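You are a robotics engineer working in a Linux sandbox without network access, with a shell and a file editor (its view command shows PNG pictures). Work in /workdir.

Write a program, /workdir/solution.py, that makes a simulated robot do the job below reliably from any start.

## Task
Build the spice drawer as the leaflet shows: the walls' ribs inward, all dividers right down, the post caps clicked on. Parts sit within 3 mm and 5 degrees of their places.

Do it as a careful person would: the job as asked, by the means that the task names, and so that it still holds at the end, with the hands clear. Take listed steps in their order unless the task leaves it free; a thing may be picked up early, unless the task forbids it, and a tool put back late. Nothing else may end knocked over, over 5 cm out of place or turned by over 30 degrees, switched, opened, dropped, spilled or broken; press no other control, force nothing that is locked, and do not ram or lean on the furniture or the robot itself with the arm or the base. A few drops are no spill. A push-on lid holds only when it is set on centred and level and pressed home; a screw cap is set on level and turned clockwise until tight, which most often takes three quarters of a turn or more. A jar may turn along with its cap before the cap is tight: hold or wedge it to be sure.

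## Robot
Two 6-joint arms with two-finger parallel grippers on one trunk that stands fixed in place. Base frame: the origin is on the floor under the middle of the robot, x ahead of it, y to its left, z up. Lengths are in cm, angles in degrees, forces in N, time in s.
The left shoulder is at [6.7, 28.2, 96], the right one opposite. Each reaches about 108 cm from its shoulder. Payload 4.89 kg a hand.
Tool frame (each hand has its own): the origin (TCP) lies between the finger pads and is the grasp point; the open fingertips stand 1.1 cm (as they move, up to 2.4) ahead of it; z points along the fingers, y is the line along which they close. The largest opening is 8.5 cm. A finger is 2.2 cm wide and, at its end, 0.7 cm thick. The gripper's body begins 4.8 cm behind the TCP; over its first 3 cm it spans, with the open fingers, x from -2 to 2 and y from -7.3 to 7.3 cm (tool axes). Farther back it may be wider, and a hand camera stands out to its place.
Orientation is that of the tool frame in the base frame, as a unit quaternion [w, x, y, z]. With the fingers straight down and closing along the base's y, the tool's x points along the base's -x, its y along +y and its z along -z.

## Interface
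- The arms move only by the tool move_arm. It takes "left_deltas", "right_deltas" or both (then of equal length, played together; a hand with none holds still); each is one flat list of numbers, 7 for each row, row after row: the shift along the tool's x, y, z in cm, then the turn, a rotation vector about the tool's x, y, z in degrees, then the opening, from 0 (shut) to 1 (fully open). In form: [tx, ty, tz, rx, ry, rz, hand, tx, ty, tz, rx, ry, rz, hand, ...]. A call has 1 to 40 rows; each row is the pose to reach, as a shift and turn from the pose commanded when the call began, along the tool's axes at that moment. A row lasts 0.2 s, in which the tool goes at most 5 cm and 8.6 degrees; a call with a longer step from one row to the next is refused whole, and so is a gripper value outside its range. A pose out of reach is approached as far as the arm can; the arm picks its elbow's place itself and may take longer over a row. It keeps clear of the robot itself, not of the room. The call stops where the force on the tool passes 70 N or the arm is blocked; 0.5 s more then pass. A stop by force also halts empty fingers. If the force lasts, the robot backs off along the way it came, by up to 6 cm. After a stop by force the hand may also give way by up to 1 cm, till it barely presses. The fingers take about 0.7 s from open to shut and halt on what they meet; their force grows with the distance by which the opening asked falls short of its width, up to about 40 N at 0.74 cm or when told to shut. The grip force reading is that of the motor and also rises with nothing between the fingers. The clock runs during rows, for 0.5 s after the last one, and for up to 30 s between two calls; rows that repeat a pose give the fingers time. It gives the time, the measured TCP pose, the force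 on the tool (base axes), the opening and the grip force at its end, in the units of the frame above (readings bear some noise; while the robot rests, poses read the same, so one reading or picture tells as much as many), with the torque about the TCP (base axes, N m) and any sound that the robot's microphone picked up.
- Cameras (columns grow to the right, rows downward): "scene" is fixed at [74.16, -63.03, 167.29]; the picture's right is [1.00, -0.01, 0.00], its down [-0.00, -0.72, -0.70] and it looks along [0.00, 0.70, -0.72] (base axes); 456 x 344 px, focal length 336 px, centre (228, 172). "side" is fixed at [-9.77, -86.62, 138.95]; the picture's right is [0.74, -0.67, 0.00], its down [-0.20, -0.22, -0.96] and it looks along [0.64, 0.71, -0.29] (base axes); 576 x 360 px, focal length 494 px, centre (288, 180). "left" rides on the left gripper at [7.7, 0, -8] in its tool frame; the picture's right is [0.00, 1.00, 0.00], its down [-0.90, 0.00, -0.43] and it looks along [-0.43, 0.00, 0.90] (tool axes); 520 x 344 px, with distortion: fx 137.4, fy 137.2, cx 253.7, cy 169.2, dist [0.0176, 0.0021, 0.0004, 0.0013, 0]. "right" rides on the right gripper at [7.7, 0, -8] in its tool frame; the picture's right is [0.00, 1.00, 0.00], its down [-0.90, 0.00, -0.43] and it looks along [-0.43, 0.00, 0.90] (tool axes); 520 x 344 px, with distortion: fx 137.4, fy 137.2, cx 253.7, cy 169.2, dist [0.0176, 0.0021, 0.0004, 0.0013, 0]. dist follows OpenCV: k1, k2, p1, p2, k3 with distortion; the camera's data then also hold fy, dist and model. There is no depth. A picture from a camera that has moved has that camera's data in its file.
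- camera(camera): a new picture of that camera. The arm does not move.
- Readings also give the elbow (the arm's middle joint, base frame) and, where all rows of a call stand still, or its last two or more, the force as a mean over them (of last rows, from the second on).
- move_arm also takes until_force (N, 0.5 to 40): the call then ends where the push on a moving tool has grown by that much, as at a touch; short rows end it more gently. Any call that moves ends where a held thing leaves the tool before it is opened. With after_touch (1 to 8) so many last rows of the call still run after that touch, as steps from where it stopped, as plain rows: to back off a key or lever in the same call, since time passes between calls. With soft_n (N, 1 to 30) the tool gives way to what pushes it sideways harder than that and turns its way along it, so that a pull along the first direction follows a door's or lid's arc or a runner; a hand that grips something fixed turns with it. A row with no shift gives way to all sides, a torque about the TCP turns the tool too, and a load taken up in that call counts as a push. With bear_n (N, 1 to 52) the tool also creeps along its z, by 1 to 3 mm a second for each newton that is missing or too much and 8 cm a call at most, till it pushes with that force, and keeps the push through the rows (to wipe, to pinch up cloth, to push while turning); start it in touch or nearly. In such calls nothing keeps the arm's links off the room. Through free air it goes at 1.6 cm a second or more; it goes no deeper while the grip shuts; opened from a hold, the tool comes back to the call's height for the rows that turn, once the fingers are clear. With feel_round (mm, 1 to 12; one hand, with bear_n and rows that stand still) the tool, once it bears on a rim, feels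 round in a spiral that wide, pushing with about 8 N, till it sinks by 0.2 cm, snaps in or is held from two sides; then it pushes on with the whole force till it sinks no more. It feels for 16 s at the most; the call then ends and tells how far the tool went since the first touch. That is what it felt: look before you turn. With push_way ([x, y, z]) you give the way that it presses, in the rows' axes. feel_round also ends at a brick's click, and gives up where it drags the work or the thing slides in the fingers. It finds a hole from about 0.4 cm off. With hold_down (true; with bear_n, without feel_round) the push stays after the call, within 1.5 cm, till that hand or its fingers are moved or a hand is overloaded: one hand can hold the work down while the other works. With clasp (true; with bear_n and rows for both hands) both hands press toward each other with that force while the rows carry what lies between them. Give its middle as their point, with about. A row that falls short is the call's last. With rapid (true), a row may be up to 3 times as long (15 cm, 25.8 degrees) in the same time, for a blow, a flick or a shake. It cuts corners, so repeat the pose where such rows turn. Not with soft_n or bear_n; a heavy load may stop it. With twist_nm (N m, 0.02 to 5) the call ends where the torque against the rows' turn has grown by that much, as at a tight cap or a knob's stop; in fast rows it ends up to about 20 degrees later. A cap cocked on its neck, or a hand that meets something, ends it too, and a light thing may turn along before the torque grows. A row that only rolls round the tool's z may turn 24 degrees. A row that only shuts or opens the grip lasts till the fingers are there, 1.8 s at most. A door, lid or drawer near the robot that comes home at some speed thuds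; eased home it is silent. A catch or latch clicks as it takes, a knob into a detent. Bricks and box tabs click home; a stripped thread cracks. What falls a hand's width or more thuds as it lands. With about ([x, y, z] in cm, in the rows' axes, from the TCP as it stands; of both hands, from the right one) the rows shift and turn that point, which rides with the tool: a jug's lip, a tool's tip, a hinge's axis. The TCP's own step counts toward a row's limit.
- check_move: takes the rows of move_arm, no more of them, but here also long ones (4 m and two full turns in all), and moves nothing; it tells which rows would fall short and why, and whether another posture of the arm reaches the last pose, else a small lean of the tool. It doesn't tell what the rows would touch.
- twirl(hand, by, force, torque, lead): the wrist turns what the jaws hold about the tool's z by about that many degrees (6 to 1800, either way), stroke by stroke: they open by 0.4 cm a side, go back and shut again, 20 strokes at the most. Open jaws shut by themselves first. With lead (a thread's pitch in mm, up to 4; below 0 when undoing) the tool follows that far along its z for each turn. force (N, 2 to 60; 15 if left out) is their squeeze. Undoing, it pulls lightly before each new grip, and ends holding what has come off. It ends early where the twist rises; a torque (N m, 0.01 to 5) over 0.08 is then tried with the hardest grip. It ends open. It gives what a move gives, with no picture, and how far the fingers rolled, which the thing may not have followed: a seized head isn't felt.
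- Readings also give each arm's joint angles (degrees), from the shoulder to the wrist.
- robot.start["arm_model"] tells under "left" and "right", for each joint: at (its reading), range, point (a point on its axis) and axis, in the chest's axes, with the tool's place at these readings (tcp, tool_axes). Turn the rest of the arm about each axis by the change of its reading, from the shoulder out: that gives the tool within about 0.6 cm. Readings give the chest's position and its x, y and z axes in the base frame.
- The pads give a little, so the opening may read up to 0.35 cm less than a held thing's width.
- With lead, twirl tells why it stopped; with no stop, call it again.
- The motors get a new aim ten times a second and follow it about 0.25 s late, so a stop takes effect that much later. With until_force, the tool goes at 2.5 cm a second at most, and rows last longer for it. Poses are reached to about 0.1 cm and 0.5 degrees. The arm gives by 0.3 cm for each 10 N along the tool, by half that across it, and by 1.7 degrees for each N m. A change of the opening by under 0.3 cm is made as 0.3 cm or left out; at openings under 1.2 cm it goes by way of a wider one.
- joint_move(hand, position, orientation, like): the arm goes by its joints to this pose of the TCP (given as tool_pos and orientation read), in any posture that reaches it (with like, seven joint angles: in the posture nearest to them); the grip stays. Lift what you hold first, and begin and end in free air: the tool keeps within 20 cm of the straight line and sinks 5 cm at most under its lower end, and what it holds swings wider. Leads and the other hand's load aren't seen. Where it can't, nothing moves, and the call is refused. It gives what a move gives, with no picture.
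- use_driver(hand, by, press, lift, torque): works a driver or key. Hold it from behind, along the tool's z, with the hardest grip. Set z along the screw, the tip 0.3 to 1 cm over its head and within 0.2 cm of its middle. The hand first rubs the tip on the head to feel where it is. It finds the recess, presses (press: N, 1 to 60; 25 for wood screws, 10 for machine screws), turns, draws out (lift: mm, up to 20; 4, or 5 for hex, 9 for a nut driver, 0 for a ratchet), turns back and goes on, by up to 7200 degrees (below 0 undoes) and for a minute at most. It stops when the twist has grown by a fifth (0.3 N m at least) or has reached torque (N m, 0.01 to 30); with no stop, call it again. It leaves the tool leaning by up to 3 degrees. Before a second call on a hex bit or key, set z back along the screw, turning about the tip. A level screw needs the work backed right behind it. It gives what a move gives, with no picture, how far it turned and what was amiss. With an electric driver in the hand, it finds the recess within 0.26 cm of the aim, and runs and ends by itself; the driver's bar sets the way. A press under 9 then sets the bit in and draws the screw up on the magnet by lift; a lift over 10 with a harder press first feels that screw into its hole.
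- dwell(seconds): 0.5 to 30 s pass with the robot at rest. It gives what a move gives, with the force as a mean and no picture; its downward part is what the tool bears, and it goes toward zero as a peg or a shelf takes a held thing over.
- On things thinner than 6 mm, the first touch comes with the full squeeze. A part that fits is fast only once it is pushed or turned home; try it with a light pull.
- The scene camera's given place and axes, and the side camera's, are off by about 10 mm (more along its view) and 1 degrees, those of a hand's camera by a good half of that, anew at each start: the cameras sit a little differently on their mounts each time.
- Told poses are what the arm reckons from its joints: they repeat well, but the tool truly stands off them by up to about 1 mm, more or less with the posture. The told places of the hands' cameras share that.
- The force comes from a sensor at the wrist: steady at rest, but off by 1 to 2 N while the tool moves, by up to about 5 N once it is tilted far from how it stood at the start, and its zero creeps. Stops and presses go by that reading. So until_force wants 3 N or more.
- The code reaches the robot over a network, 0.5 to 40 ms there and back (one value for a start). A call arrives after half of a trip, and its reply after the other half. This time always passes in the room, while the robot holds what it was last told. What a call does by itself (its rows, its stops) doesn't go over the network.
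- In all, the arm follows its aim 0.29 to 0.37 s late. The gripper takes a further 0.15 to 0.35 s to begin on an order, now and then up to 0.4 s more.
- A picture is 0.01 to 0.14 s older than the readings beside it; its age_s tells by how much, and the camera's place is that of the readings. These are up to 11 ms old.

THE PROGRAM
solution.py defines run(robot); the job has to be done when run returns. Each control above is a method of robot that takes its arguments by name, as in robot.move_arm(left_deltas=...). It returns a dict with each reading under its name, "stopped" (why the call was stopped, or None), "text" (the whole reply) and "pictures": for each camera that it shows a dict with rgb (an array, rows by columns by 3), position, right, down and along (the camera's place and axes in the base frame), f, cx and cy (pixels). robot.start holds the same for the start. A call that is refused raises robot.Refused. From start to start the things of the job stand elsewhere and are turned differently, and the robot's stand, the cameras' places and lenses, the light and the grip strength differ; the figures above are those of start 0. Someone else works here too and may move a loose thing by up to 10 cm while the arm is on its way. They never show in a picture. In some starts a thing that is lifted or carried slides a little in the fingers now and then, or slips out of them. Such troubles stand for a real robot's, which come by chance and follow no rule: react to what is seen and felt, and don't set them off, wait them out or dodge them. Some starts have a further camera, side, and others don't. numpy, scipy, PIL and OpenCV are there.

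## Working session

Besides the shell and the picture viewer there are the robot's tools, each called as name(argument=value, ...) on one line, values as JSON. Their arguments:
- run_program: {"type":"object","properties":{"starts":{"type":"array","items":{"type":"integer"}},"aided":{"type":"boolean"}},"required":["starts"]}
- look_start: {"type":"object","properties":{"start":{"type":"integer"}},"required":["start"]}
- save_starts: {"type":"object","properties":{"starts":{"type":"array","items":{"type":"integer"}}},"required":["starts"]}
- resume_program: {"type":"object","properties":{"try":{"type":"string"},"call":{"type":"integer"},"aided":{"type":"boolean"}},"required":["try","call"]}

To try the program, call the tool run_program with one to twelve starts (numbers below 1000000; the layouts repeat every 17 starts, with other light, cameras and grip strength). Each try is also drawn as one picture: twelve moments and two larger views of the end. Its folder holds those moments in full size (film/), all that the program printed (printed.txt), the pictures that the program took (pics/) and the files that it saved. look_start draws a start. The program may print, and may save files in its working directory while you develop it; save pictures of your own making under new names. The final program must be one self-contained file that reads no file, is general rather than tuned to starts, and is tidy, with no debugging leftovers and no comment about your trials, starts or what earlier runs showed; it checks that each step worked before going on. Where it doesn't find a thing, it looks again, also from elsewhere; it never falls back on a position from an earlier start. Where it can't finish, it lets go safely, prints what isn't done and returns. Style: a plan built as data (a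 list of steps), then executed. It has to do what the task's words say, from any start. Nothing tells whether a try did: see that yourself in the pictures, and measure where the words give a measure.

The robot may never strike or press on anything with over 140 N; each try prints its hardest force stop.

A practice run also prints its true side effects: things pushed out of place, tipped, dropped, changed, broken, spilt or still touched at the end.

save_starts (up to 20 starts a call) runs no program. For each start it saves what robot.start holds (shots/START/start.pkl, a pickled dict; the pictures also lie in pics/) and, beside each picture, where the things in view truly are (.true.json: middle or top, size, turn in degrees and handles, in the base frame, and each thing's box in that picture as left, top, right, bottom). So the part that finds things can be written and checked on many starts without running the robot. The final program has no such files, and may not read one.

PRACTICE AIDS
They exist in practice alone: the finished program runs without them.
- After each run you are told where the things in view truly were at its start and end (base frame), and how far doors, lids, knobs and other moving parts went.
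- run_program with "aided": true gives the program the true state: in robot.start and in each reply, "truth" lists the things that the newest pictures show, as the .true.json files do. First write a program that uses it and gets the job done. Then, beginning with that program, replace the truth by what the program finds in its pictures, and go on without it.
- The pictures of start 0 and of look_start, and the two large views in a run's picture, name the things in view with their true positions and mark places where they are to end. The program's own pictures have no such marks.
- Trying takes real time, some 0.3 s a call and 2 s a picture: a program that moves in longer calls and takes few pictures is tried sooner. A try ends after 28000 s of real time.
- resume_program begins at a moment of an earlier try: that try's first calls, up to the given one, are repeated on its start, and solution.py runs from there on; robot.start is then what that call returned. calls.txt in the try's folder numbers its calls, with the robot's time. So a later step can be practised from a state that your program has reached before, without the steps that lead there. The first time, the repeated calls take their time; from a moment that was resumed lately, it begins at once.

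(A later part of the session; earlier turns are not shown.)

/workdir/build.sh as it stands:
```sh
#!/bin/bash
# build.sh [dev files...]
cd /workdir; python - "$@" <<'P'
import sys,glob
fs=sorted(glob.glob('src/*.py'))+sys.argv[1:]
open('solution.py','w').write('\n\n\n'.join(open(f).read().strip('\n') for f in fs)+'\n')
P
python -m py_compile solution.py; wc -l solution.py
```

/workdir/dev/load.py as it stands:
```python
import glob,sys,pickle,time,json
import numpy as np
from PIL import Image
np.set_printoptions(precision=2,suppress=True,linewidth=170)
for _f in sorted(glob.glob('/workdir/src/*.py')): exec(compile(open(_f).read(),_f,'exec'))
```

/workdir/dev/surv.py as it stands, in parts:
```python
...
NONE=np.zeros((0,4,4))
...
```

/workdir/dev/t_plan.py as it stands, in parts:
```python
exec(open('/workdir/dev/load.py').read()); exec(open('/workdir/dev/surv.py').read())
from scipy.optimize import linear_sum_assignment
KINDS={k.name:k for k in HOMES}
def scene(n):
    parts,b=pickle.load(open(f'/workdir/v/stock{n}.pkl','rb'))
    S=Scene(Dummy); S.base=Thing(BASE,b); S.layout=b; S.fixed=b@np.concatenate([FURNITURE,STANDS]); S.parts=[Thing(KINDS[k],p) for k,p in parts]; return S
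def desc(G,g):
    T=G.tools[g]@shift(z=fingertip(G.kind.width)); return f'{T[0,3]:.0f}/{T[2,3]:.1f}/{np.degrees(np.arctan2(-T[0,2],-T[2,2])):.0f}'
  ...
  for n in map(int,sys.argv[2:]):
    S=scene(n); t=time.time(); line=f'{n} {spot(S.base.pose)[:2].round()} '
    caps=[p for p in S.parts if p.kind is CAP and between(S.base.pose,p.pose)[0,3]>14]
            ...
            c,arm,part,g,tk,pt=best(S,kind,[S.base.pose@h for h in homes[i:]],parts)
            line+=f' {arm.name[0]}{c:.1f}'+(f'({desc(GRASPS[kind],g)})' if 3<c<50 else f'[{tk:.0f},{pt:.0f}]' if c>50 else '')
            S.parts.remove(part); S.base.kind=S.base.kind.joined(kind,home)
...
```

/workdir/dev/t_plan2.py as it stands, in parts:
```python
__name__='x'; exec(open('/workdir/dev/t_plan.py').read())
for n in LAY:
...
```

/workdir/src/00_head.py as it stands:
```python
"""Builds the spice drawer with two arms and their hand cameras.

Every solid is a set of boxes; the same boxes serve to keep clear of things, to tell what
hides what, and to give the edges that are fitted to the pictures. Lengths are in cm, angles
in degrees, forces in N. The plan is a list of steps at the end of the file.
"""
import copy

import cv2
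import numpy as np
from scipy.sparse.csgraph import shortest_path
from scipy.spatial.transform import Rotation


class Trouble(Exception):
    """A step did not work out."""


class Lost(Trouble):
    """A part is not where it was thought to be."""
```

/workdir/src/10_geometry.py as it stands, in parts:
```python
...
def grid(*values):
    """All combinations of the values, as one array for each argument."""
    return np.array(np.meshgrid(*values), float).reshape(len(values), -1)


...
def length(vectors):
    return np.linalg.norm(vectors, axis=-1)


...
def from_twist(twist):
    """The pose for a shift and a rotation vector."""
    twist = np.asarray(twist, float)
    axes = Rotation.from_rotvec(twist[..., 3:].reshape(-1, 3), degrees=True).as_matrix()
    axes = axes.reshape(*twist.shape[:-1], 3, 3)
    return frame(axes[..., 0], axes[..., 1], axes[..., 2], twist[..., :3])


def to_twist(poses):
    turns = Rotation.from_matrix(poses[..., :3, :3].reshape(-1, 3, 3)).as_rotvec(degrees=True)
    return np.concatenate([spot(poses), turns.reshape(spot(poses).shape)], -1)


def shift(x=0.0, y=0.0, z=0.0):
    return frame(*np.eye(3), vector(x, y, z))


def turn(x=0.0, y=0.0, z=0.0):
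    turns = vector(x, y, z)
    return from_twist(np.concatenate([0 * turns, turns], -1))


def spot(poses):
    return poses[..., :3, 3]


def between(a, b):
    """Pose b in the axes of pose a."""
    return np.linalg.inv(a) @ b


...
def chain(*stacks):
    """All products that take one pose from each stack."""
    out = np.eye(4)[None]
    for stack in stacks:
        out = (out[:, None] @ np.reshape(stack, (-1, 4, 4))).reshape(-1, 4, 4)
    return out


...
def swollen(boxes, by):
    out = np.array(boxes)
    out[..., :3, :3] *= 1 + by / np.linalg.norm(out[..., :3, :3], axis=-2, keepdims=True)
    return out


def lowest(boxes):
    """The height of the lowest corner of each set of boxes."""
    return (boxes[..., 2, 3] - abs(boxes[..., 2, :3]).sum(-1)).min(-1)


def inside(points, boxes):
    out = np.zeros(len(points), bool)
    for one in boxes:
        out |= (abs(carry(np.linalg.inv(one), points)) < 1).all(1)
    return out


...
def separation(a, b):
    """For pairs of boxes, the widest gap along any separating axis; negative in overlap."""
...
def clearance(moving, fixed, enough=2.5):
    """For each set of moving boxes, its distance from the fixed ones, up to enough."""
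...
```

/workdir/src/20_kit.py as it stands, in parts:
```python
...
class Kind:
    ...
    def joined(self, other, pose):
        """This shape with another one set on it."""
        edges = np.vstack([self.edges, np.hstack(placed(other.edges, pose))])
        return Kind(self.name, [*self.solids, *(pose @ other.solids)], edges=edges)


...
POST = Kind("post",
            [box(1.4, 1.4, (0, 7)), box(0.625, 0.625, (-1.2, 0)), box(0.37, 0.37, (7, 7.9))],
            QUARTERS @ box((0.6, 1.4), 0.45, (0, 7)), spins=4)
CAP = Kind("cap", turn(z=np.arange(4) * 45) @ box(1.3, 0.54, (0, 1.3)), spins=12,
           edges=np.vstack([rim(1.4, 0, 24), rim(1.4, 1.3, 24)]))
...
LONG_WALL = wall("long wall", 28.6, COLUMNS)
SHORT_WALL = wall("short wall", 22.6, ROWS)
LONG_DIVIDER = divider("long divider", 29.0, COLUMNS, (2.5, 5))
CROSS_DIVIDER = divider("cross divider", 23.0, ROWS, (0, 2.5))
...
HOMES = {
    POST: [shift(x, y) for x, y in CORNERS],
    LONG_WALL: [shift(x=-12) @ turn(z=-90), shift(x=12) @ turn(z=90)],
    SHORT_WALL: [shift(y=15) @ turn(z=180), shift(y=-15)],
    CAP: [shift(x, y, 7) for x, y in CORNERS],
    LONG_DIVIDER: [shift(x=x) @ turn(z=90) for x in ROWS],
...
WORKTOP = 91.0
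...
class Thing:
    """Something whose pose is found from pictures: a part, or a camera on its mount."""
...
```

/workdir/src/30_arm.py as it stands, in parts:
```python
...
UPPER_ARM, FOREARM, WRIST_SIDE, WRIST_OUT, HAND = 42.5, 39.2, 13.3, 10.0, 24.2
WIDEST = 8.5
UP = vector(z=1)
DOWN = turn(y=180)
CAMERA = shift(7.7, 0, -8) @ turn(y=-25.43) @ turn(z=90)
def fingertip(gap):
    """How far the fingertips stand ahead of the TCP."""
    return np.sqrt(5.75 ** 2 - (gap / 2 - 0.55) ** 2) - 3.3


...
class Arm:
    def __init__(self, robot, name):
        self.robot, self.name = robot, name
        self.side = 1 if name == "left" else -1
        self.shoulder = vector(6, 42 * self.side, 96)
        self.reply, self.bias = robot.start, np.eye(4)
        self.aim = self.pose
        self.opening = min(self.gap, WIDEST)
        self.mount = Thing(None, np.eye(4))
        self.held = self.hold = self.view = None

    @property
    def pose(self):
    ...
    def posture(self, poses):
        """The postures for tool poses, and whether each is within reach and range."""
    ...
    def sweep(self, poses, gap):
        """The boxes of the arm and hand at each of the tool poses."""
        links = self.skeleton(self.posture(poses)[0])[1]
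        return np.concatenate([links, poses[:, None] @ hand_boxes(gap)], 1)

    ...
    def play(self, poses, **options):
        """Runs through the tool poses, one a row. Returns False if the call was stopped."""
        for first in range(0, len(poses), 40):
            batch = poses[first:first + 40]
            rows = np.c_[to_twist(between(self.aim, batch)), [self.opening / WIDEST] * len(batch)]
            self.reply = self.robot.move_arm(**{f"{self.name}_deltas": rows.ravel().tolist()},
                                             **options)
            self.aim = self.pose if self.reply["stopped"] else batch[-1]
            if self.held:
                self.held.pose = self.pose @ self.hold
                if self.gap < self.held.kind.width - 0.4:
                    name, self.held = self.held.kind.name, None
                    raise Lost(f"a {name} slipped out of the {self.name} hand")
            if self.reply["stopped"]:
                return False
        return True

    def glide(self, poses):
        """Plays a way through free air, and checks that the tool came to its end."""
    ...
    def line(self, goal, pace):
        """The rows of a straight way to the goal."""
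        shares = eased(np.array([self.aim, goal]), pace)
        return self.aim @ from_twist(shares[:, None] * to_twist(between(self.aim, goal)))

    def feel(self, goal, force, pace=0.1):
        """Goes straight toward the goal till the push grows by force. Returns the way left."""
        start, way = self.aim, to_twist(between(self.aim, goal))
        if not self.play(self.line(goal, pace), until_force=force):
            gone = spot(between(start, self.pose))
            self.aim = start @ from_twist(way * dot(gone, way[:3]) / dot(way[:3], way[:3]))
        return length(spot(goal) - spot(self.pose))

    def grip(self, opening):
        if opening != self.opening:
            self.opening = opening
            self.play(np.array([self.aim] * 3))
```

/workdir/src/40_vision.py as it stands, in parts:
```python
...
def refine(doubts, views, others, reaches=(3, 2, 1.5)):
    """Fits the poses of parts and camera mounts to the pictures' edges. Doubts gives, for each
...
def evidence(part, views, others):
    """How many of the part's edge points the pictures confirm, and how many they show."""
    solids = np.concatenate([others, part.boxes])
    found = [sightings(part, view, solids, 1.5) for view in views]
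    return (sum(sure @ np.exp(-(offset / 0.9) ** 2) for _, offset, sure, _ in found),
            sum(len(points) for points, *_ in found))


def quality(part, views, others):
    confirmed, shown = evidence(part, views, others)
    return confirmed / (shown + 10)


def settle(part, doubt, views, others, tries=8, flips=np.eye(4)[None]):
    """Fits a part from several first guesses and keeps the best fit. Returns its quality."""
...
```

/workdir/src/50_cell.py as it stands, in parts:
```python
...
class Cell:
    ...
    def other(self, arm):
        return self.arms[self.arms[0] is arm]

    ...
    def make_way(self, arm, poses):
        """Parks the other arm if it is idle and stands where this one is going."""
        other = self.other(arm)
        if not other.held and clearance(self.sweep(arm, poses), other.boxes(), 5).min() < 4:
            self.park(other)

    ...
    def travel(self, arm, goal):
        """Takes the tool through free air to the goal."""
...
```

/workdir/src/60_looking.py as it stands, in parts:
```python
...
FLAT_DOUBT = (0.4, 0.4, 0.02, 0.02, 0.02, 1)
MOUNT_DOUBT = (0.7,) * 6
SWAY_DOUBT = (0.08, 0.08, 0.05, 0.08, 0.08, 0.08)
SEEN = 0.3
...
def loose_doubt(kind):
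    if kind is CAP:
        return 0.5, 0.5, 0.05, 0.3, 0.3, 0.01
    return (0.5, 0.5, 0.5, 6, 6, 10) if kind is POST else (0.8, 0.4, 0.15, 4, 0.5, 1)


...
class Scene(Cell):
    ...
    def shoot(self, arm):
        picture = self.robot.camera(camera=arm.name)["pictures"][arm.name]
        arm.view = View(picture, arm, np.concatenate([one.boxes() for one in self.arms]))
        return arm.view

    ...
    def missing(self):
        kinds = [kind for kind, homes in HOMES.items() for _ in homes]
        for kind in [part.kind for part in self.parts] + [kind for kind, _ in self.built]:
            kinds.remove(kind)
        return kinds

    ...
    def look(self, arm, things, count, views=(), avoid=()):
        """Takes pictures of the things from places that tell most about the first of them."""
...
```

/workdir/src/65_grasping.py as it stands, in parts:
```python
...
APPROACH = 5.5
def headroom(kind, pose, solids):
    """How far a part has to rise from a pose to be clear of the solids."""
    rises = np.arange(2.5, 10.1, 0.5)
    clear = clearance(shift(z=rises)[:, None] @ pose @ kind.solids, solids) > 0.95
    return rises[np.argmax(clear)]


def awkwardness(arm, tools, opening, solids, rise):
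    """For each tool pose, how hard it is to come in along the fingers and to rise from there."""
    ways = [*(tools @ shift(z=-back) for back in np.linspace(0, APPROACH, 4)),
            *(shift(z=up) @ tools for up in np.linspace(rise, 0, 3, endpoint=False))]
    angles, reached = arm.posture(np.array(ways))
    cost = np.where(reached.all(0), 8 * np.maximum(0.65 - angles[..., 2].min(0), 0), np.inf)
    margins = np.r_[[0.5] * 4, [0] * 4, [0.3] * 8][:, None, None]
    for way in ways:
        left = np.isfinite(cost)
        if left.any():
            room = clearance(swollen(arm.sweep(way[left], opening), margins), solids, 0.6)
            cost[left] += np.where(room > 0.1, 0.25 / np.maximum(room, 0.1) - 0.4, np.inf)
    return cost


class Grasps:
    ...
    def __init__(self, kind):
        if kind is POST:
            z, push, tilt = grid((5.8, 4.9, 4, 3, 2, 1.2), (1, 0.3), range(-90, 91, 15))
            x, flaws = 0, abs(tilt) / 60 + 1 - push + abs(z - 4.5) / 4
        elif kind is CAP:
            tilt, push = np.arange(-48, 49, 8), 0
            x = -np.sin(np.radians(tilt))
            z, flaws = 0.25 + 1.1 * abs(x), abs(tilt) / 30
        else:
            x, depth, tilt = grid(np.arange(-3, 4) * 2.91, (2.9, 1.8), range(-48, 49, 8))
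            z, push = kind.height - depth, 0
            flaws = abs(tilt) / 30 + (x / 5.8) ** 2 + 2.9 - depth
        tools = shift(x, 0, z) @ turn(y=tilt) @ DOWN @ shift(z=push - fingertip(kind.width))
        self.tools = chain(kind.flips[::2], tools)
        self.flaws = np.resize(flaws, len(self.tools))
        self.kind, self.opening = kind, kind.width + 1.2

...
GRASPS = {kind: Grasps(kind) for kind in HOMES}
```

```bash
cd /workdir; python - <<'E'
p='src/65_grasping.py'; s=open(p).read()
s=s.replace("z, push, tilt = grid((5.8, 4.9, 4, 3, 2, 1.2), (1, 0.3), range(-90, 91, 15))\n            x, flaws = 0, abs(tilt) / 60 + 1 - push + abs(z - 4.5) / 4",
"z, push, tilt = grid((5.8, 4.9, 4, 3, 2, 1.2, 0.4), (1, 0.3, -0.45), range(-120, 121, 15))\n            x, flaws = 0, abs(tilt) / 60 + (1 - push) ** 2 + abs(z - 4.5) / 4")
s=s.replace("solids, 0.6)","solids, 0.5)").replace("0.25 / np.maximum(room, 0.1) - 0.4","0.2 / np.maximum(room, 0.1) - 0.4").replace("kind.width + 1.2","kind.width + 1")
open(p,'w').write(s)
p='src/60_looking.py'; s=open(p).read()
s=s.replace("return 0.5, 0.5, 0.05, 0.3, 0.3, 0.01","return 0.5, 0.5, 0.002, 0.01, 0.01, 0.01")
s=s.replace("[kind for kind, _ in self.built]","[kind for kind, _ in self.built]")
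open(p,'w').write(s)
p='src/30_arm.py'; s=open(p).read()
s=s.replace('''                if self.gap < self.held.kind.width - 0.4:''','''                if self.gap < 0.3:''')
s=s.replace('''            if self.held:
                self.held.pose''','''            self.clicks += len(re.findall(r"heard:.*(snap|click)", self.reply["text"]))
            if self.held:
                self.held.pose''')
s=s.replace("        self.held = self.hold = self.view = None\n","        self.held = self.hold = self.view = None\n        self.clicks = 0\n")
s+='''
    def press(self, force):
        """From a touch, bears down with about this force and eases off again."""
        start = self.aim
        depths = np.linspace(0, force / STIFFNESS, 9)[[*range(1, 9), 8, 8, 6, 4, 2, 0]]
        self.play(shift(z=-depths) @ start)
'''
s=s.replace("WIDEST = 8.5\n","WIDEST = 8.5\nSTIFFNESS = 20\n")
open(p,'w').write(s)
p='src/00_head.py'; s=open(p).read()
s=s.replace("import copy\n","import copy\nimport re\n").replace("from scipy.sparse","from scipy.optimize import linear_sum_assignment\nfrom scipy.sparse")
open(p,'w').write(s)
E
cat > src/70_handling.py <<'E'
# ---------------------------------------------------------------------------------- handling
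# A place is a pose in the base's axes.

AWKWARD = 6


class Handler(Scene):
    """Takes parts up and sets them down."""

    def costs(self, part, pose):
        """For each arm and grasp, the cost of taking the part from a pose or setting it there."""
        solids = self.solids([part])
        return np.array([GRASPS[part.kind].costs(arm, pose, solids)[0] for arm in self.arms])

    def rests(self, part, count=40):
        """Free places on or beside the base where a part can be left for a while."""
        kind = part.kind
        x, y, yaw = grid(np.arange(-15, 7, 3), np.arange(-42, 43, 6), np.arange(0, 360, 45))
        level = np.where((abs(x) < 10) & (abs(y) < 13), 0, -1.6)
        stance = shift(z=1.4) @ turn(y=90) @ shift(z=-3.5) if kind is POST else np.eye(4)
        places = shift(x, y, level) @ turn(z=yaw) @ stance
        places = places[(yaw < 360 / len(kind.spins)) | (kind is POST)]
        boxes = (shift(z=1.2) @ self.base.pose @ places)[:, None] @ kind.solids
        inland = spot(between(self.layout, boxes))[:, 0, 0] > -15.5
        places = places[inland & (clearance(boxes, self.solids([part])) > 1.15)]
        order = np.argsort(length(spot(places)) + self.random.uniform(0, 12, len(places)))
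        return places[order[:count]]

    def scheme(self, part, place):
        """The arm and grasp that take a part to a place, and the rest that it needs on the way
        for a new grip, if any."""
        flaws = GRASPS[part.kind].flaws
        taking = self.costs(part, part.pose) + flaws
        setting = self.costs(part, self.base.pose @ place)
        options = [(taking + setting, None)]
        if options[0][0].min() > AWKWARD:
            for rest in self.rests(part):
                resting = self.costs(part, self.base.pose @ rest)
                options.append((taking + resting + (resting + flaws + setting).min() + 2, rest))
        costs, rest = min(options, key=lambda option: option[0].min())
        if np.isinf(costs.min()):
            raise Lost(f"no grip takes a {part.kind.name} to its place")
        arm, grasp = np.unravel_index(costs.argmin(), costs.shape)
        return self.arms[arm], grasp, rest

    def locate(self, part, views):
        """Fits a loose part to new views of it."""
        others = self.solids([part])
        mark = settle(part, loose_doubt(part.kind), views, others, 3)
        confirmed, shown = evidence(part, views[-1:], others)
        if mark < SEEN or confirmed < 0.2 * shown - 3:
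            raise Lost(f"a {part.kind.name} is not where it was")
        part.pose = shift(z=max(WORKTOP - lowest(part.boxes), 0)) @ part.pose

    def clasp(self, arm, tool, width):
        """Moves in along the fingers and shuts them on something of that width."""
        arm.glide(arm.line(tool @ shift(z=-3), 0.4))
        if arm.feel(tool, 6, 0.15) > 0.35:
            raise Lost(f"the {arm.name} hand met something on its way in")
        opening = arm.opening
        arm.grip(0)
        if abs(arm.gap - width) > 0.3:
            arm.grip(opening)
            raise Lost(f"the {arm.name} hand missed its grip")

    def take(self, arm, part, grasp, views):
        grasps = GRASPS[part.kind]
        solids = self.solids([part])
        tool = grasps.costs(arm, part.pose, solids)[1][grasp] @ grasps.tools[grasp]
        arm.grip(grasps.opening)
        self.travel(arm, part.pose @ tool @ shift(z=-APPROACH))
        self.locate(part, [*views, self.shoot(arm)])
        self.clasp(arm, part.pose @ tool, part.kind.width)
        arm.held, arm.hold = part, np.linalg.inv(tool)
        if arm.feel(shift(z=headroom(part.kind, part.pose, solids)) @ arm.aim, 20, 0.2) > 0.5:
            raise Trouble(f"a {part.kind.name} is stuck")

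    def fetch(self, part, place):
        """Takes a part up with a grip that suits the place. Returns the arm."""
        for _ in range(3):
            views = self.look(self.scheme(part, place)[0], [part], 2)
            self.locate(part, views)
            arm, grasp, rest = self.scheme(part, place)
            self.take(arm, part, grasp, views)
            if rest is None:
                return arm
            self.leave(arm, rest)
        raise Trouble(f"no good grip on a {part.kind.name} was found")

    def aim_at(self, arm, place):
        """The place as the held part is best turned for it, that turn's cost and the headroom."""
        part = arm.held
        places, solids = place @ part.kind.spins, self.solids([part])
        rise = headroom(part.kind, self.base.pose @ place, solids)
        costs = awkwardness(arm, self.tool_at(arm, places), GRASPS[part.kind].opening, solids, rise)
        return places[costs.argmin()], costs.min(), rise

    def tool_at(self, arm, place):
        return self.base.pose @ place @ np.linalg.inv(arm.hold)

    def hover(self, arm, place):
        """Holds the part over a place and measures it against the base with both cameras.
        Returns the place as the part is turned for it."""
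        part = arm.held
        place, cost, rise = self.aim_at(arm, place)
        if np.isinf(cost):
            raise Trouble(f"the grip on a {part.kind.name} does not suit its place")
        tools = shift(z=[rise, rise / 2, 0]) @ self.tool_at(arm, place)
        way = self.sweep(arm, np.array([*tools, tools[-1] @ shift(z=-APPROACH)]))
        self.travel(arm, tools[0])
        views = self.look(self.other(arm), [part, self.base], 2, [self.shoot(arm)],
                          np.concatenate(way))
        self.measure(part, HELD_DOUBT, views)
        arm.hold = between(arm.pose, part.pose)
        return place

    def measure(self, part, doubt, views):
        """Fits a part and the base together, so that their offset comes out precisely."""
        others = self.solids([part, self.base])
        marks = [settle(self.base, FLAT_DOUBT, views, self.solids([self.base]), 3),
                 settle(part, doubt, views, self.solids([part]), 5)]
        if min(marks) < SEEN:
            raise Lost(f"a {part.kind.name} or the base is not where it was")
        for view in views[1:]:
            view.mount = Thing(None, view.mount.pose)
        refine({part: doubt, self.base: FLAT_DOUBT, **{view.mount: SWAY_DOUBT for view in views[1:]}},
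               views, others, (2, 1.5, 1.5))

    def let_go(self, arm):
        opening, arm.held = GRASPS[arm.held.kind].opening, None
        arm.grip(opening)
        arm.feel(arm.aim @ shift(z=-APPROACH), 10, 0.3)

    def leave(self, arm, rest):
        """Sets the held part down at a rest."""
        rest = self.hover(arm, rest)
        tool = self.tool_at(arm, rest)
        arm.glide(arm.line(shift(z=1.5) @ tool, 0.3))
        if arm.feel(shift(z=-0.3) @ tool, 4) > 0.8:
            raise Trouble("something is in the way of a part being set down")
        arm.held.pose = self.base.pose @ rest
        self.let_go(arm)
E
cat > src/75_building.py <<'E'
# ---------------------------------------------------------------------------------- building

# Small side steps, along and about the part's axes, by which a blocked part seeks its way in.
JOGS = from_twist([(x, y, 0, 0, 0, yaw) for x, y, yaw in
                   [(0, 0, 0), (0, 0.09, 0), (0, -0.09, 0), (0, 0, 0.4), (0, 0, -0.4),
                    (0.12, 0, 0), (-0.12, 0, 0)]])


class Builder(Handler):
    """Puts the drawer together."""

    def assign(self, kind, numbers):
        """The loose part and the home that are easiest to pair, with a view to the others."""
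        parts = [part for part in self.parts if part.kind is kind]
        if not parts:
            raise Lost(f"a {kind.name} is missing")
        taking = np.array([self.costs(part, part.pose) for part in parts]) + GRASPS[kind].flaws
        setting = np.array([self.costs(parts[0], self.base.pose @ HOMES[kind][number])
                            for number in numbers])
        costs = np.minimum((taking[:, None] + setting).min((2, 3)),
                           np.minimum(taking.min((1, 2)), 20)[:, None] + 2 * AWKWARD)
        i, j = min(zip(*linear_sum_assignment(costs)), key=costs.__getitem__)
        return parts[i], numbers[j]

    def insert(self, arm, home):
        """Lowers the held part into its home, trying a little aside where it is blocked."""
        for _ in range(3):
            place = self.hover(arm, home)
            rise = self.aim_at(arm, home)[2]
            height = rise - 0.5
            for jog in JOGS:
                tool = self.tool_at(arm, place @ jog)
                arm.glide(arm.line(shift(z=height) @ tool, 0.1))
                left = arm.feel(shift(z=-0.3) @ tool, 8) - 0.3
                if left < 0.3:
                    return
                height = left + 0.5
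            arm.feel(shift(z=rise) @ tool, 20)
        raise Trouble(f"a {arm.held.kind.name} does not go in")

    def install(self, kind, numbers):
        while todo := [number for number in numbers if (kind, number) not in self.built]:
            part, number = self.assign(kind, todo)
            home = HOMES[kind][number]
            arm = self.fetch(part, home)
            self.insert(arm, home)
            arm.press(40 if kind is CAP else 6)
            self.let_go(arm)
            part.pose = self.base.pose @ home
            self.measure(part, HOME_DOUBT, [self.shoot(arm), self.shoot(self.other(arm))])
            self.parts.remove(part)
            self.built.append((kind, number))
            self.base.kind = self.base.kind.joined(kind, home)

    def stage_caps(self):
        """Puts the caps that lie behind or before the base onto it."""
        for cap in [part for part in self.parts if part.kind is CAP]:
            x, y, _ = spot(between(self.base.pose, cap.pose))
            if abs(x) > 14 and abs(y) < 21:
                spots = shift(x=-5, y=np.sign(y) * np.array([5, -5, 0]))
                free = clearance((shift(z=3) @ self.base.pose @ spots)[:, None] @ swollen(CAP.solids, 1),
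                                 np.concatenate([part.boxes for part in self.parts]), 3)
                rest = spots[np.argmax(free)]
                self.leave(self.fetch(cap, rest), rest)

    def slide(self, distance):
        """Moves the frame by its near wall till it is that much nearer than it was laid out."""
        goal = self.layout @ shift(x=-distance)
        grasps, wall = GRASPS[LONG_WALL], HOMES[LONG_WALL][0]
        costs = np.array([sum(grasps.costs(arm, pose @ wall, self.solids([self.base]))[0]
                              for pose in (self.base.pose, goal)) for arm in self.arms])
        costs += 5 * grasps.flaws
        arm, grasp = np.unravel_index(costs.argmin(), costs.shape)
        arm, handle = self.arms[arm], wall @ grasps.tools[grasp]
        arm.grip(grasps.opening)
        self.travel(arm, self.base.pose @ handle @ shift(z=-APPROACH))
        self.find_frame([self.shoot(arm)])
        self.make_way(arm, (goal @ handle)[None])
        self.clasp(arm, self.base.pose @ handle, LONG_WALL.width)
        arm.feel(goal @ handle, 25, 0.1)
        motion = arm.pose @ np.linalg.inv(self.base.pose @ handle)
        for part in self.parts:
            if inside(spot(shift(z=-1) @ part.pose)[None], self.base.boxes[:1])[0]:
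                part.pose = motion @ part.pose
        self.base.pose = self.base.pose @ from_twist(
            to_twist(between(self.base.pose, motion @ self.base.pose)) * (1, 1, 0, 0, 0, 1))
        arm.grip(grasps.opening)
        arm.feel(arm.aim @ shift(z=-APPROACH), 10, 0.3)
        self.find_frame([self.shoot(arm)])
        if length(spot(self.base.pose) - spot(goal)) > 0.6:
            raise Trouble("the frame did not follow the hand")

    def find_frame(self, views):
        if settle(self.base, FLAT_DOUBT, views, self.solids([self.base]), 4) < SEEN:
            raise Lost("the base is not where it was")
E
python - <<'E'
p='/workdir/src/60_looking.py'; s=open(p).read()
s=s.replace("MOUNT_DOUBT =","HELD_DOUBT = (0.4, 0.1, 0.4, 0.7, 3, 0.7)\nHOME_DOUBT = (0.2, 0.1, 0.4, 1, 1.5, 1)\nMOUNT_DOUBT =",1)
open(p,'w').write(s)
E
cat > dev/t_plan3.py <<'E'
__name__='x'; exec(open('/workdir/dev/t_plan.py').read())
X1,X2=map(float,sys.argv[1:3])
for n in map(int,sys.argv[3:]):
    S=scene(n); S.__class__=Builder; t=time.time(); line=f'{n} {spot(S.base.pose)[:2].round()} '
    for p in S.parts:
        p.pose=shift(z=max(91-lowest(p.boxes),0))@p.pose
    caps=[p for p in S.parts if p.kind is CAP and between(S.base.pose,p.pose)[0,3]>14]
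    def slide(x):
        d=shift(S.layout[0,3]-x-S.base.pose[0,3]); S.base.pose=d@S.base.pose
        for p in caps: p.pose=d@p.pose
    def move(part,place):
        out=''; G=GRASPS[part.kind]
        for _ in range(3):
            try: arm,g,rest=S.scheme(part,place)
            except Lost: return out+' NONE'
            i=S.arms.index(arm); to=place if rest is None else rest
            c=(S.costs(part,part.pose)+G.flaws+S.costs(part,S.base.pose@to))[i,g]
            out+=f' {arm.name[0]}{c:.1f}'+(f'({desc(G,g)})' if c>3 else '')
            part.pose=S.base.pose@to
            if rest is None: return out
            out+=f'>{spot(rest)[:2].round()}>'
    for k,p in enumerate(caps): line+=move(p,shift(-5,5-10*k))
    for kind,nums in [(POST,range(4)),(LONG_WALL,[0]),(LONG_WALL,[1]),(SHORT_WALL,[0,1]),(CAP,range(4)),(LONG_DIVIDER,range(3)),(CROSS_DIVIDER,range(4))]:
        line+=' |'
        if nums==[1]: slide(X1 if X1<20 else S.layout[0,3]-X1)
        if kind is CAP: slide(X2)
        while todo:=[k for k in nums if (kind,k) not in S.built]:
            part,k=S.assign(kind,todo); line+=move(part,HOMES[kind][k]); S.parts.remove(part); S.built.append((kind,k)); S.base.kind=S.base.kind.joined(kind,HOMES[kind][k])
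    print(line,round(time.time()-t),flush=True)
E
export OMP_NUM_THREADS=1 OPENBLAS_NUM_THREADS=1
(python dev/t_plan3.py 4.2 4.2 1 3 8 11 2 7 13 16 9 12 14 > v/o1.txt 2>&1 &  python dev/t_plan3.py 72 4.2 1 3 8 11 7 13 16 12  > v/o2.txt 2>&1; wait); cat v/o1.txt; echo; cat v/o2.txt
```

```text
1 [82. -7.]  r3.1(-1/1.1/48) r1.4 | l0.3 r1.9 r2.1 r1.6>[-6. -0.]> l1.3 | l1.0 | l1.0>[ 0. 12.]> r6.6(0/5.2/-48) | r0.3 r1.9 | r0.4 l0.4 r0.7 l1.0 | l1.7 l2.0 r4.5(-6/3.2/-32) | r0.8 r0.9 r0.9 r1.6 23
3 [77.  3.]  l1.2 NONE | l0.6 r1.5 r2.0 r4.0(-0/2.1/-75) | l0.0 | l0.0>[0. 0.]> l3.7(0/5.2/40) | r0.4 r2.2 | r0.3 l0.4 l0.5 NONE | l1.1 l1.1 l1.6 | r0.7 r0.8 r1.6 r1.8 22
8 [82.  3.]  r2.3 l1.7 | r0.3 l0.8 r0.8 l2.6 | l1.0 | l1.0>[-3. 12.]> l7.3(0/5.2/48) | r1.0 r3.6(3/5.2/32) | l0.4 r0.4 l0.8 r0.8 | l1.4 l1.5 l2.2 | r0.8 r1.1 r1.7 r2.2 22
11 [82. -2.]  l1.8 r1.5 | r0.3 l0.3 l0.8 r0.8 | l1.0 | l1.0>[3. 6.]> r7.8(0/5.2/-48) | r0.3 r2.2 | l0.4 r0.4 r0.7 l0.8 | l1.4 l1.6 l3.2(-3/3.2/-24) | r1.2 r1.5 r1.9 r2.3 17
2 [77.  3.]  l1.2 r1.2 | r0.3 l0.3 l0.6 r0.6 | l0.0 | l0.0>[ 6. 12.]> l3.7(0/5.2/40) | r0.3 r2.2 | l0.4 l0.4 l0.5 r0.5 | l1.1 l1.4 l1.7 | r1.2 r1.5 r1.6 r1.8 18
7 [82.  8.]  l1.9 l1.5 | l0.3 r0.3 r0.8 l2.3>[-2. -0.]> l1.3 | l1.0 | l1.0>[-3. 12.]> l6.5(0/5.2/48) | r2.6 r4.3(3/5.2/40) | l0.4 l0.4 l0.7 r1.1 | l1.4 l1.4 l1.9 | r1.7 r1.6 r1.9 r3.5(-3/3.2/-24) 25
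13 [77. 13.]  l1.2 l1.5 | l0.3 l0.3 l0.6 l4.9(-0/0.3/-105)>[-6. -0.]> l1.3 | l0.0 | l5.0(6/4.1/-0) | r0.9 r5.0(3/5.2/40) | l0.4 l0.4 l0.5 r0.8 | l1.3 l1.4 l1.4 | r1.8 r1.4 l2.2 r2.7 25
16 [77. -7.]  r1.2 r1.6 | l0.3 r0.3 r0.6 l1.4 | l0.0 | l0.0>[-3. 12.]> r3.4(0/5.2/-24) | r0.3 r1.4 | r0.4 l0.4 r0.5 l0.8 | l1.1 l1.5 l2.2 | r1.1 r1.1 r1.2 r1.4 21
9 [77.  3.]  r1.4 l1.4 | l0.3 r0.3 r0.6 l3.3(0/0.4/-90)>[-2. -0.]> l1.3 | l0.0 | l0.0>[ 6. 12.]> l3.7(0/5.2/40) | r0.3 r2.2 | l0.4 l0.4 l0.5 r0.5 | l1.1 l1.4 l1.7 | r0.9 r1.1 r1.1 r1.6 24
12 [82. 13.]  l1.7 l1.4 | l0.3 l0.6 r1.9 r3.2(0/2.0/-90) | l1.0 | l1.0>[0. 0.]> l5.9(0/5.2/40) | r0.5>[ -3. -30.]> r0.5 r2.2>[0. 0.]> l0.3 | l0.4 l0.4 l0.7 r1.1 | l1.4 l1.4 l1.6 | r2.2 r2.3 l3.3(-3/3.2/-24) r4.5(-9/3.2/-0) 20
14 [77.  3.]  l0.9 NONE | r0.6 l0.6 r1.7 l4.3(-0/2.0/-90) | l0.0 | l0.0>[0. 0.]> l3.7(0/5.2/40) | r0.3 r2.2 | l0.4 r0.4 l0.5 NONE | l1.1 l1.1 l1.6 | r0.9 r0.9 r1.0 r1.6 18

1 [82. -7.]  r3.1(-1/1.1/48) r1.4 | l0.3 r1.9 r2.1 r1.6>[-6. -0.]> l1.3 | l1.0 | l1.0>[3. 6.]> r2.6 | r0.3 r0.9 | r0.4 l0.4 r0.7 l1.0 | l1.7 l2.0 r4.5(-6/3.2/-32) | r0.8 r0.9 r0.9 r1.6 26
3 [77.  3.]  l1.2 NONE | l0.6 r1.5 r2.0 r4.0(-0/2.1/-75) | l0.0 | l0.0>[0. 0.]> l3.4(6/5.2/24) | r0.4 r2.2 | r0.3 l0.4 l0.5 NONE | l1.1 l1.1 l1.6 | r0.7 r0.8 r1.6 r1.8 22
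8 [82.  3.]  r2.3 l1.7 | r0.3 l0.8 r0.8 l2.6 | l1.0 | l1.0>[ 0. 12.]> l3.4(6/5.2/24) | r0.3 r2.2 | l0.4 r0.4 l0.8 r0.8 | l1.4 l1.5 l2.2 | r0.8 r1.1 r1.7 r2.2 15
11 [82. -2.]  l1.8 r1.5 | r0.3 l0.3 l0.8 r0.8 | l1.0 | l1.0>[0. 6.]> r3.6(-6/5.2/-24) | r0.3 r1.9 | l0.4 r0.4 r0.7 l0.8 | l1.4 l1.6 l3.2(-3/3.2/-24) | r1.2 r1.5 r1.9 r2.3 18
7 [82.  8.]  l1.9 l1.5 | l0.3 r0.3 r0.8 l2.3>[-2. -0.]> l1.3 | l1.0 | l1.0>[0. 6.]> l2.5 | r0.3 r3.5(3/4.1/24) | l0.4 l0.4 l0.7 r1.1 | l1.4 l1.4 l1.9 | r1.7 r1.6 r1.9 r3.5(-3/3.2/-24) 24
13 [77. 13.]  l1.2 l1.5 | l0.3 l0.3 l0.6 l4.9(-0/0.3/-105)>[-6. -0.]> l1.3 | l0.0 | l2.9 | r0.4 r4.5(3/5.2/40) | l0.4 l0.4 l0.5 r0.8 | l1.3 l1.4 l1.4 | r1.8 r1.4 l2.2 r2.7 18
16 [77. -7.]  r1.2 r1.6 | l0.3 r0.3 r0.6 l1.4 | l0.0 | l0.0>[-3. 12.]> r2.6 | r0.3 r0.8 | r0.4 l0.4 r0.5 l0.8 | l1.1 l1.5 l2.2 | r1.1 r1.1 r1.2 r1.4 19
12 [82. 13.]  l1.7 l1.4 | l0.3 l0.6 r1.9 r3.2(0/2.0/-90) | l1.0 | l3.9(0/4.1/-0) | r0.6 r4.6(3/5.2/40) | l0.4 l0.4 l0.7 r1.1 | l1.4 l1.4 l1.6 | r2.2 r2.3 l3.3(-3/3.2/-24) r4.5(-9/3.2/-0) 14
```

```bash
cd /workdir; cat > dev/t_dbg.py <<'E'
__name__='x'; exec(open('/workdir/dev/t_plan.py').read())
for n in (3,14):
    S=scene(n); S.__class__=Builder
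    for p in S.parts: p.pose=shift(z=max(91-lowest(p.boxes),0))@p.pose
    p=[p for p in S.parts if p.kind is CAP and length(spot(between(S.layout,p.pose))[:2]-(18,-17))<2][0]
    G=GRASPS[CAP]; arm=S.arms[1]; T=chain(p.pose,CAP.spins,G.tools); sol=S.solids([p])
    ok=arm.posture(T)[1]&arm.posture(T@shift(z=-5.5))[1]&arm.posture(shift(z=2.5)@T)[1]
    print(S.costs(p,p.pose).min(1), ok.sum())
    margins = np.r_[[0.5] * 4, [0] * 4, [0.3] * 8][:, None, None]
    res=[]
    for t in T[ok]:
        B=swollen(arm.sweep(t[None],3.8),margins)[0]; i,j=np.indices((len(B),len(sol))).reshape(2,-1); s=separation(B[i],sol[j]); k=s.argmin()
        res.append((round(s[k],2),i[k],j[k],t[:3,2].round(2),t[:3,0].round(2)))
    for r in sorted(res,key=lambda r:-r[0])[:8]: print(*r)
E
python dev/t_dbg.py
```

```text
[inf inf] 39
-0.08 11 12 [ 0.14  0.24 -0.96] [-0.48 -0.83 -0.28]
-0.08 10 12 [ 0.14  0.24 -0.96] [0.48 0.83 0.28]
-0.51 8 10 [ 0.64 -0.37 -0.67] [ 0.58 -0.34  0.74]
-0.62 8 12 [ 0.56 -0.32 -0.77] [ 0.66 -0.38  0.64]
-0.62 9 12 [ 0.56 -0.32 -0.77] [-0.66  0.38 -0.64]
-0.7 8 12 [ 0.2   0.35 -0.91] [0.46 0.79 0.41]
-0.83 8 12 [ 0.46 -0.26 -0.85] [ 0.73 -0.43  0.53]
-0.83 9 12 [ 0.46 -0.26 -0.85] [-0.73  0.43 -0.53]
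[inf inf] 42
-0.02 11 12 [ 0.14  0.24 -0.96] [-0.48 -0.83 -0.28]
-0.02 10 12 [ 0.14  0.24 -0.96] [0.48 0.83 0.28]
-0.47 6 10 [ 0.46 -0.26 -0.85] [ 0.73 -0.43  0.53]
-0.47 6 10 [ 0.56 -0.32 -0.77] [ 0.66 -0.38  0.64]
-0.47 7 10 [ 0.56 -0.32 -0.77] [-0.66  0.38 -0.64]
-0.47 7 10 [ 0.46 -0.26 -0.85] [-0.73  0.43 -0.53]
-0.49 8 10 [ 0.64 -0.37 -0.67] [ 0.58 -0.34  0.74]
-0.58 8 12 [ 0.35 -0.2  -0.91] [ 0.79 -0.46  0.41]
```

```bash
cd /workdir; python - <<'E'
p='src/65_grasping.py'; s=open(p).read()
s=s.replace('''            tilt, push = np.arange(-48, 49, 8), 0
            x = -np.sin(np.radians(tilt))
            z, flaws = 0.25 + 1.1 * abs(x), abs(tilt) / 30''','''            tilt, lift = grid(range(-48, 49, 6), (0.3, 0.55))
            x, push = -np.sin(np.radians(tilt)), 0
            z, flaws = lift + 1.1 * abs(x), abs(tilt) / 30 + 6 * (lift - 0.3)''')
open(p,'w').write(s)
p='src/20_kit.py'; s=open(p).read()
s=s.replace("spins=12","spins=24")
open(p,'w').write(s)
E
python dev/t_dbg.py | cut -c1-100 | grep -A3 '^\[' ; cat > src/80_plan.py <<'E'
# -------------------------------------------------------------------------------------- plan

PLAN = [
    ("find the base and the parts", Builder.get_bearings),
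    ("fetch the caps from behind the base", Builder.stage_caps),
    ("set in the four posts", Builder.install, POST, [0, 1, 2, 3]),
    ("slide in the near long wall", Builder.install, LONG_WALL, [0]),
    ("draw the frame within reach", Builder.slide, 10),
    ("slide in the far long wall", Builder.install, LONG_WALL, [1]),
    ("slide in the short walls", Builder.install, SHORT_WALL, [0, 1]),
    ("push the frame back", Builder.slide, 3.5),
    ("click on the four caps", Builder.install, CAP, [0, 1, 2, 3]),
    ("slide in the long dividers", Builder.install, LONG_DIVIDER, [0, 1, 2]),
    ("slide in the cross dividers", Builder.install, CROSS_DIVIDER, [0, 1, 2, 3]),
]


def run(robot):
    builder = Builder(robot)
    for words, action, *details in PLAN:
        action(builder, *details)
E
python - <<'E'
p='/workdir/src/75_building.py'; s=open(p).read()
s=s.replace("goal = self.layout @ shift(x=-distance)","goal = self.layout @ shift(x=-min(distance, max(self.layout[0, 3] - 71.5, 0)))")
open(p,'w').write(s)
E
cat > dev/x_log.py <<'E'
import time, pickle, functools, traceback
np.set_printoptions(precision=2, suppress=True, linewidth=200)
_T0 = time.time(); _S = {'clock': 0, 'n': 0, 'depth': 0, 'pics': 0, 'truth': None, 'B': None}
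def _log(*a): print(f"[{_S['clock']:6.1f} c{_S['n']}]" + ' ' * _S['depth'], *a, flush=True)
class _Spy:
    def __init__(s, r): s.r, s.start, s.Refused = r, r.start, r.Refused
    def move_arm(s, **k):
        _S['n'] += 1; o = s.r.move_arm(**k); _S['clock'] = o['clock']
        h = [l for l in o['text'].split('\n') if 'heard' in l]
        if h: _log('SOUND', h)
        if o['stopped'] and 'as much as was asked' not in o['stopped']: _log('STOP', o['stopped'])
        elif o['stopped'] and not _S.get('told'): _S['told'] = 1; _log('STOP', o['stopped'], list(o))
        return o
    def camera(s, **k):
        _S['n'] += 1; o = s.r.camera(**k); _S['pics'] += 1; _S['truth'] = o.get('truth'); return o
def _f(x):
    if isinstance(x, Arm): return x.name
    if isinstance(x, Thing): return f"{x.kind.name}@{spot(x.pose)}"
    if isinstance(x, Kind): return x.name
    if isinstance(x, np.ndarray) and x.shape == (4, 4): return str(spot(x))
    if isinstance(x, (list, tuple)): return '[' + ','.join(map(_f, x)) + ']' if len(x) < 5 else f'<{len(x)}>'
    if isinstance(x, View): return 'v'
    if isinstance(x, float): return f'{x:.2f}'
    return str(x)
def _wrap(cls, name, after=None):
    fn = getattr(cls, name)
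    @functools.wraps(fn)
    def w(self, *a, **k):
        _log(name, *map(_f, a)); _S['depth'] += 1
        try:
            o = fn(self, *a, **k)
            if after: after(self, o, *a)
            return o
        except Trouble as e:
            if not getattr(e, 'said', 0): e.said = 1; _log('!!', type(e).__name__, e)
            raise
        finally: _S['depth'] -= 1
    setattr(cls, name, w)
def _tilt(T): return f"{np.degrees(np.arccos(-T[2,2])):.0f}"
def _after_scheme(s, o, part, place):
    G = GRASPS[part.kind]; T = G.tools[o[1]] @ shift(z=fingertip(part.kind.width))
    _log('->', o[0].name, f'x{T[0,3]:.1f} z{T[2,3]:.1f} t{np.degrees(np.arctan2(-T[0,2],-T[2,2])):.0f}', 'rest', _f(o[2]))
_measure = Handler.measure
def _meas(s, part, doubt, views):
    p0, b0 = part.pose, s.base.pose
    dump = dict(views=[dict(told=v.told, mount=v.mount.pose, arms=v.arms, lens=v.lens, image=v.image.clip(0, 255).round().astype(np.uint8), filled=v.filled.astype(np.uint8), faint=v.faint) for v in views],
                kind=part.kind.name, pose=p0, base=b0, built=[(k.name, n) for k, n in s.built], others=s.solids([part, s.base]), doubt=doubt, truth=_S['truth'])
    try: _measure(s, part, doubt, views)
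    finally:
        dump.update(pose1=part.pose, base1=s.base.pose); pickle.dump(dump, open(f"m{_S['n']:04d}.pkl", 'wb'))
        _log('measure', len(views), 'part', to_twist(between(p0, part.pose)), 'base', to_twist(between(b0, s.base.pose))[[0, 1, 5]],
             f'q {quality(part, views, s.solids([part])):.2f} {quality(s.base, views, s.solids([s.base])):.2f}', 'rel', to_twist(between(s.base.pose, part.pose))[:3])
Handler.measure = _meas
_locate = Handler.locate
def _loc(s, part, views):
    p0 = part.pose
    try: _locate(s, part, views)
    finally: _log('locate', to_twist(between(p0, part.pose)), f'q {quality(part, views, s.solids([part])):.2f}', np.array(evidence(part, views[-1:], s.solids([part]))))
Handler.locate = _loc
_feel = Arm.feel
def _fe(s, goal, force, pace=0.1):
    o = _feel(s, goal, force, pace)
    if s.reply['stopped'] or o > 0.45: _log(f'feel {force} left {o:.2f}', 'F', s.reply[s.name + '_wrist_force'], 'T', s.reply[s.name + '_ft_torque'], 'miss', spot(s.pose) - spot(goal))
    return o
Arm.feel = _fe
for _n in 'get_bearings take_stock stage_caps install slide fetch take leave hover insert let_go recover tamp check review'.split():
    if hasattr(Builder, _n): _wrap([c for c in Builder.__mro__ if _n in c.__dict__][0], _n)
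_wrap(Handler, 'scheme', _after_scheme)
PLAN = [(w, getattr(Builder, a.__name__), *d) for w, a, *d in PLAN]
_run = run
def run(robot):
    try: _run(_Spy(robot))
    except Trouble: traceback.print_exc()
    finally: _log('END real', round(time.time() - _T0), 'pics', _S['pics'])
E
./build.sh dev/x_log.py
```

```text
[inf inf] 202
-0.12 9 12 [ 0.15  0.27 -0.95] [-0.48 -0.82 -0.31]
-0.12 8 12 [ 0.15  0.27 -0.95] [0.48 0.82 0.31]
-0.19 9 12 [ 0.15  0.27 -0.95] [-0.48 -0.82 -0.31]
--
[inf inf] 218
-0.06 9 12 [ 0.15  0.27 -0.95] [-0.48 -0.82 -0.31]
-0.06 8 12 [ 0.15  0.27 -0.95] [0.48 0.82 0.31]
-0.13 9 12 [ 0.15  0.27 -0.95] [-0.48 -0.82 -0.31]
1417 solution.py
```

```bash
cd /workdir; sed -i 's/\[0\] \* 4, \[0.3\] \* 8/[0] * 8, [0.3] * 4/' src/65_grasping.py dev/t_dbg.py; python dev/t_dbg.py | cut -c1-100; ./build.sh dev/x_log.py
```

```text
[ inf 3.15] 202
0.18 9 12 [ 0.15  0.27 -0.95] [-0.48 -0.82 -0.31]
0.18 8 12 [ 0.15  0.27 -0.95] [0.48 0.82 0.31]
0.18 10 12 [ 0.1   0.39 -0.91] [0.24 0.88 0.41]
0.11 9 12 [ 0.15  0.27 -0.95] [-0.48 -0.82 -0.31]
0.11 8 12 [ 0.15  0.27 -0.95] [0.48 0.82 0.31]
-0.07 10 12 [ 0.1   0.39 -0.91] [0.24 0.88 0.41]
-0.15 14 14 [ 0.1   0.39 -0.91] [-0.24 -0.88 -0.41]
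-0.19 10 12 [ 0.13  0.48 -0.87] [0.22 0.84 0.5 ]
[ inf 2.18] 218
0.24 9 12 [ 0.15  0.27 -0.95] [-0.48 -0.82 -0.31]
0.24 8 12 [ 0.15  0.27 -0.95] [0.48 0.82 0.31]
0.24 10 12 [ 0.1   0.39 -0.91] [0.24 0.88 0.41]
0.17 9 12 [ 0.15  0.27 -0.95] [-0.48 -0.82 -0.31]
0.17 8 12 [ 0.15  0.27 -0.95] [0.48 0.82 0.31]
-0.01 10 12 [ 0.1   0.39 -0.91] [0.24 0.88 0.41]
-0.14 10 12 [ 0.13  0.48 -0.87] [0.22 0.84 0.5 ]
-0.2 9 12 [ 0.15  0.15 -0.98] [-0.69 -0.69 -0.21]
1417 solution.py
```

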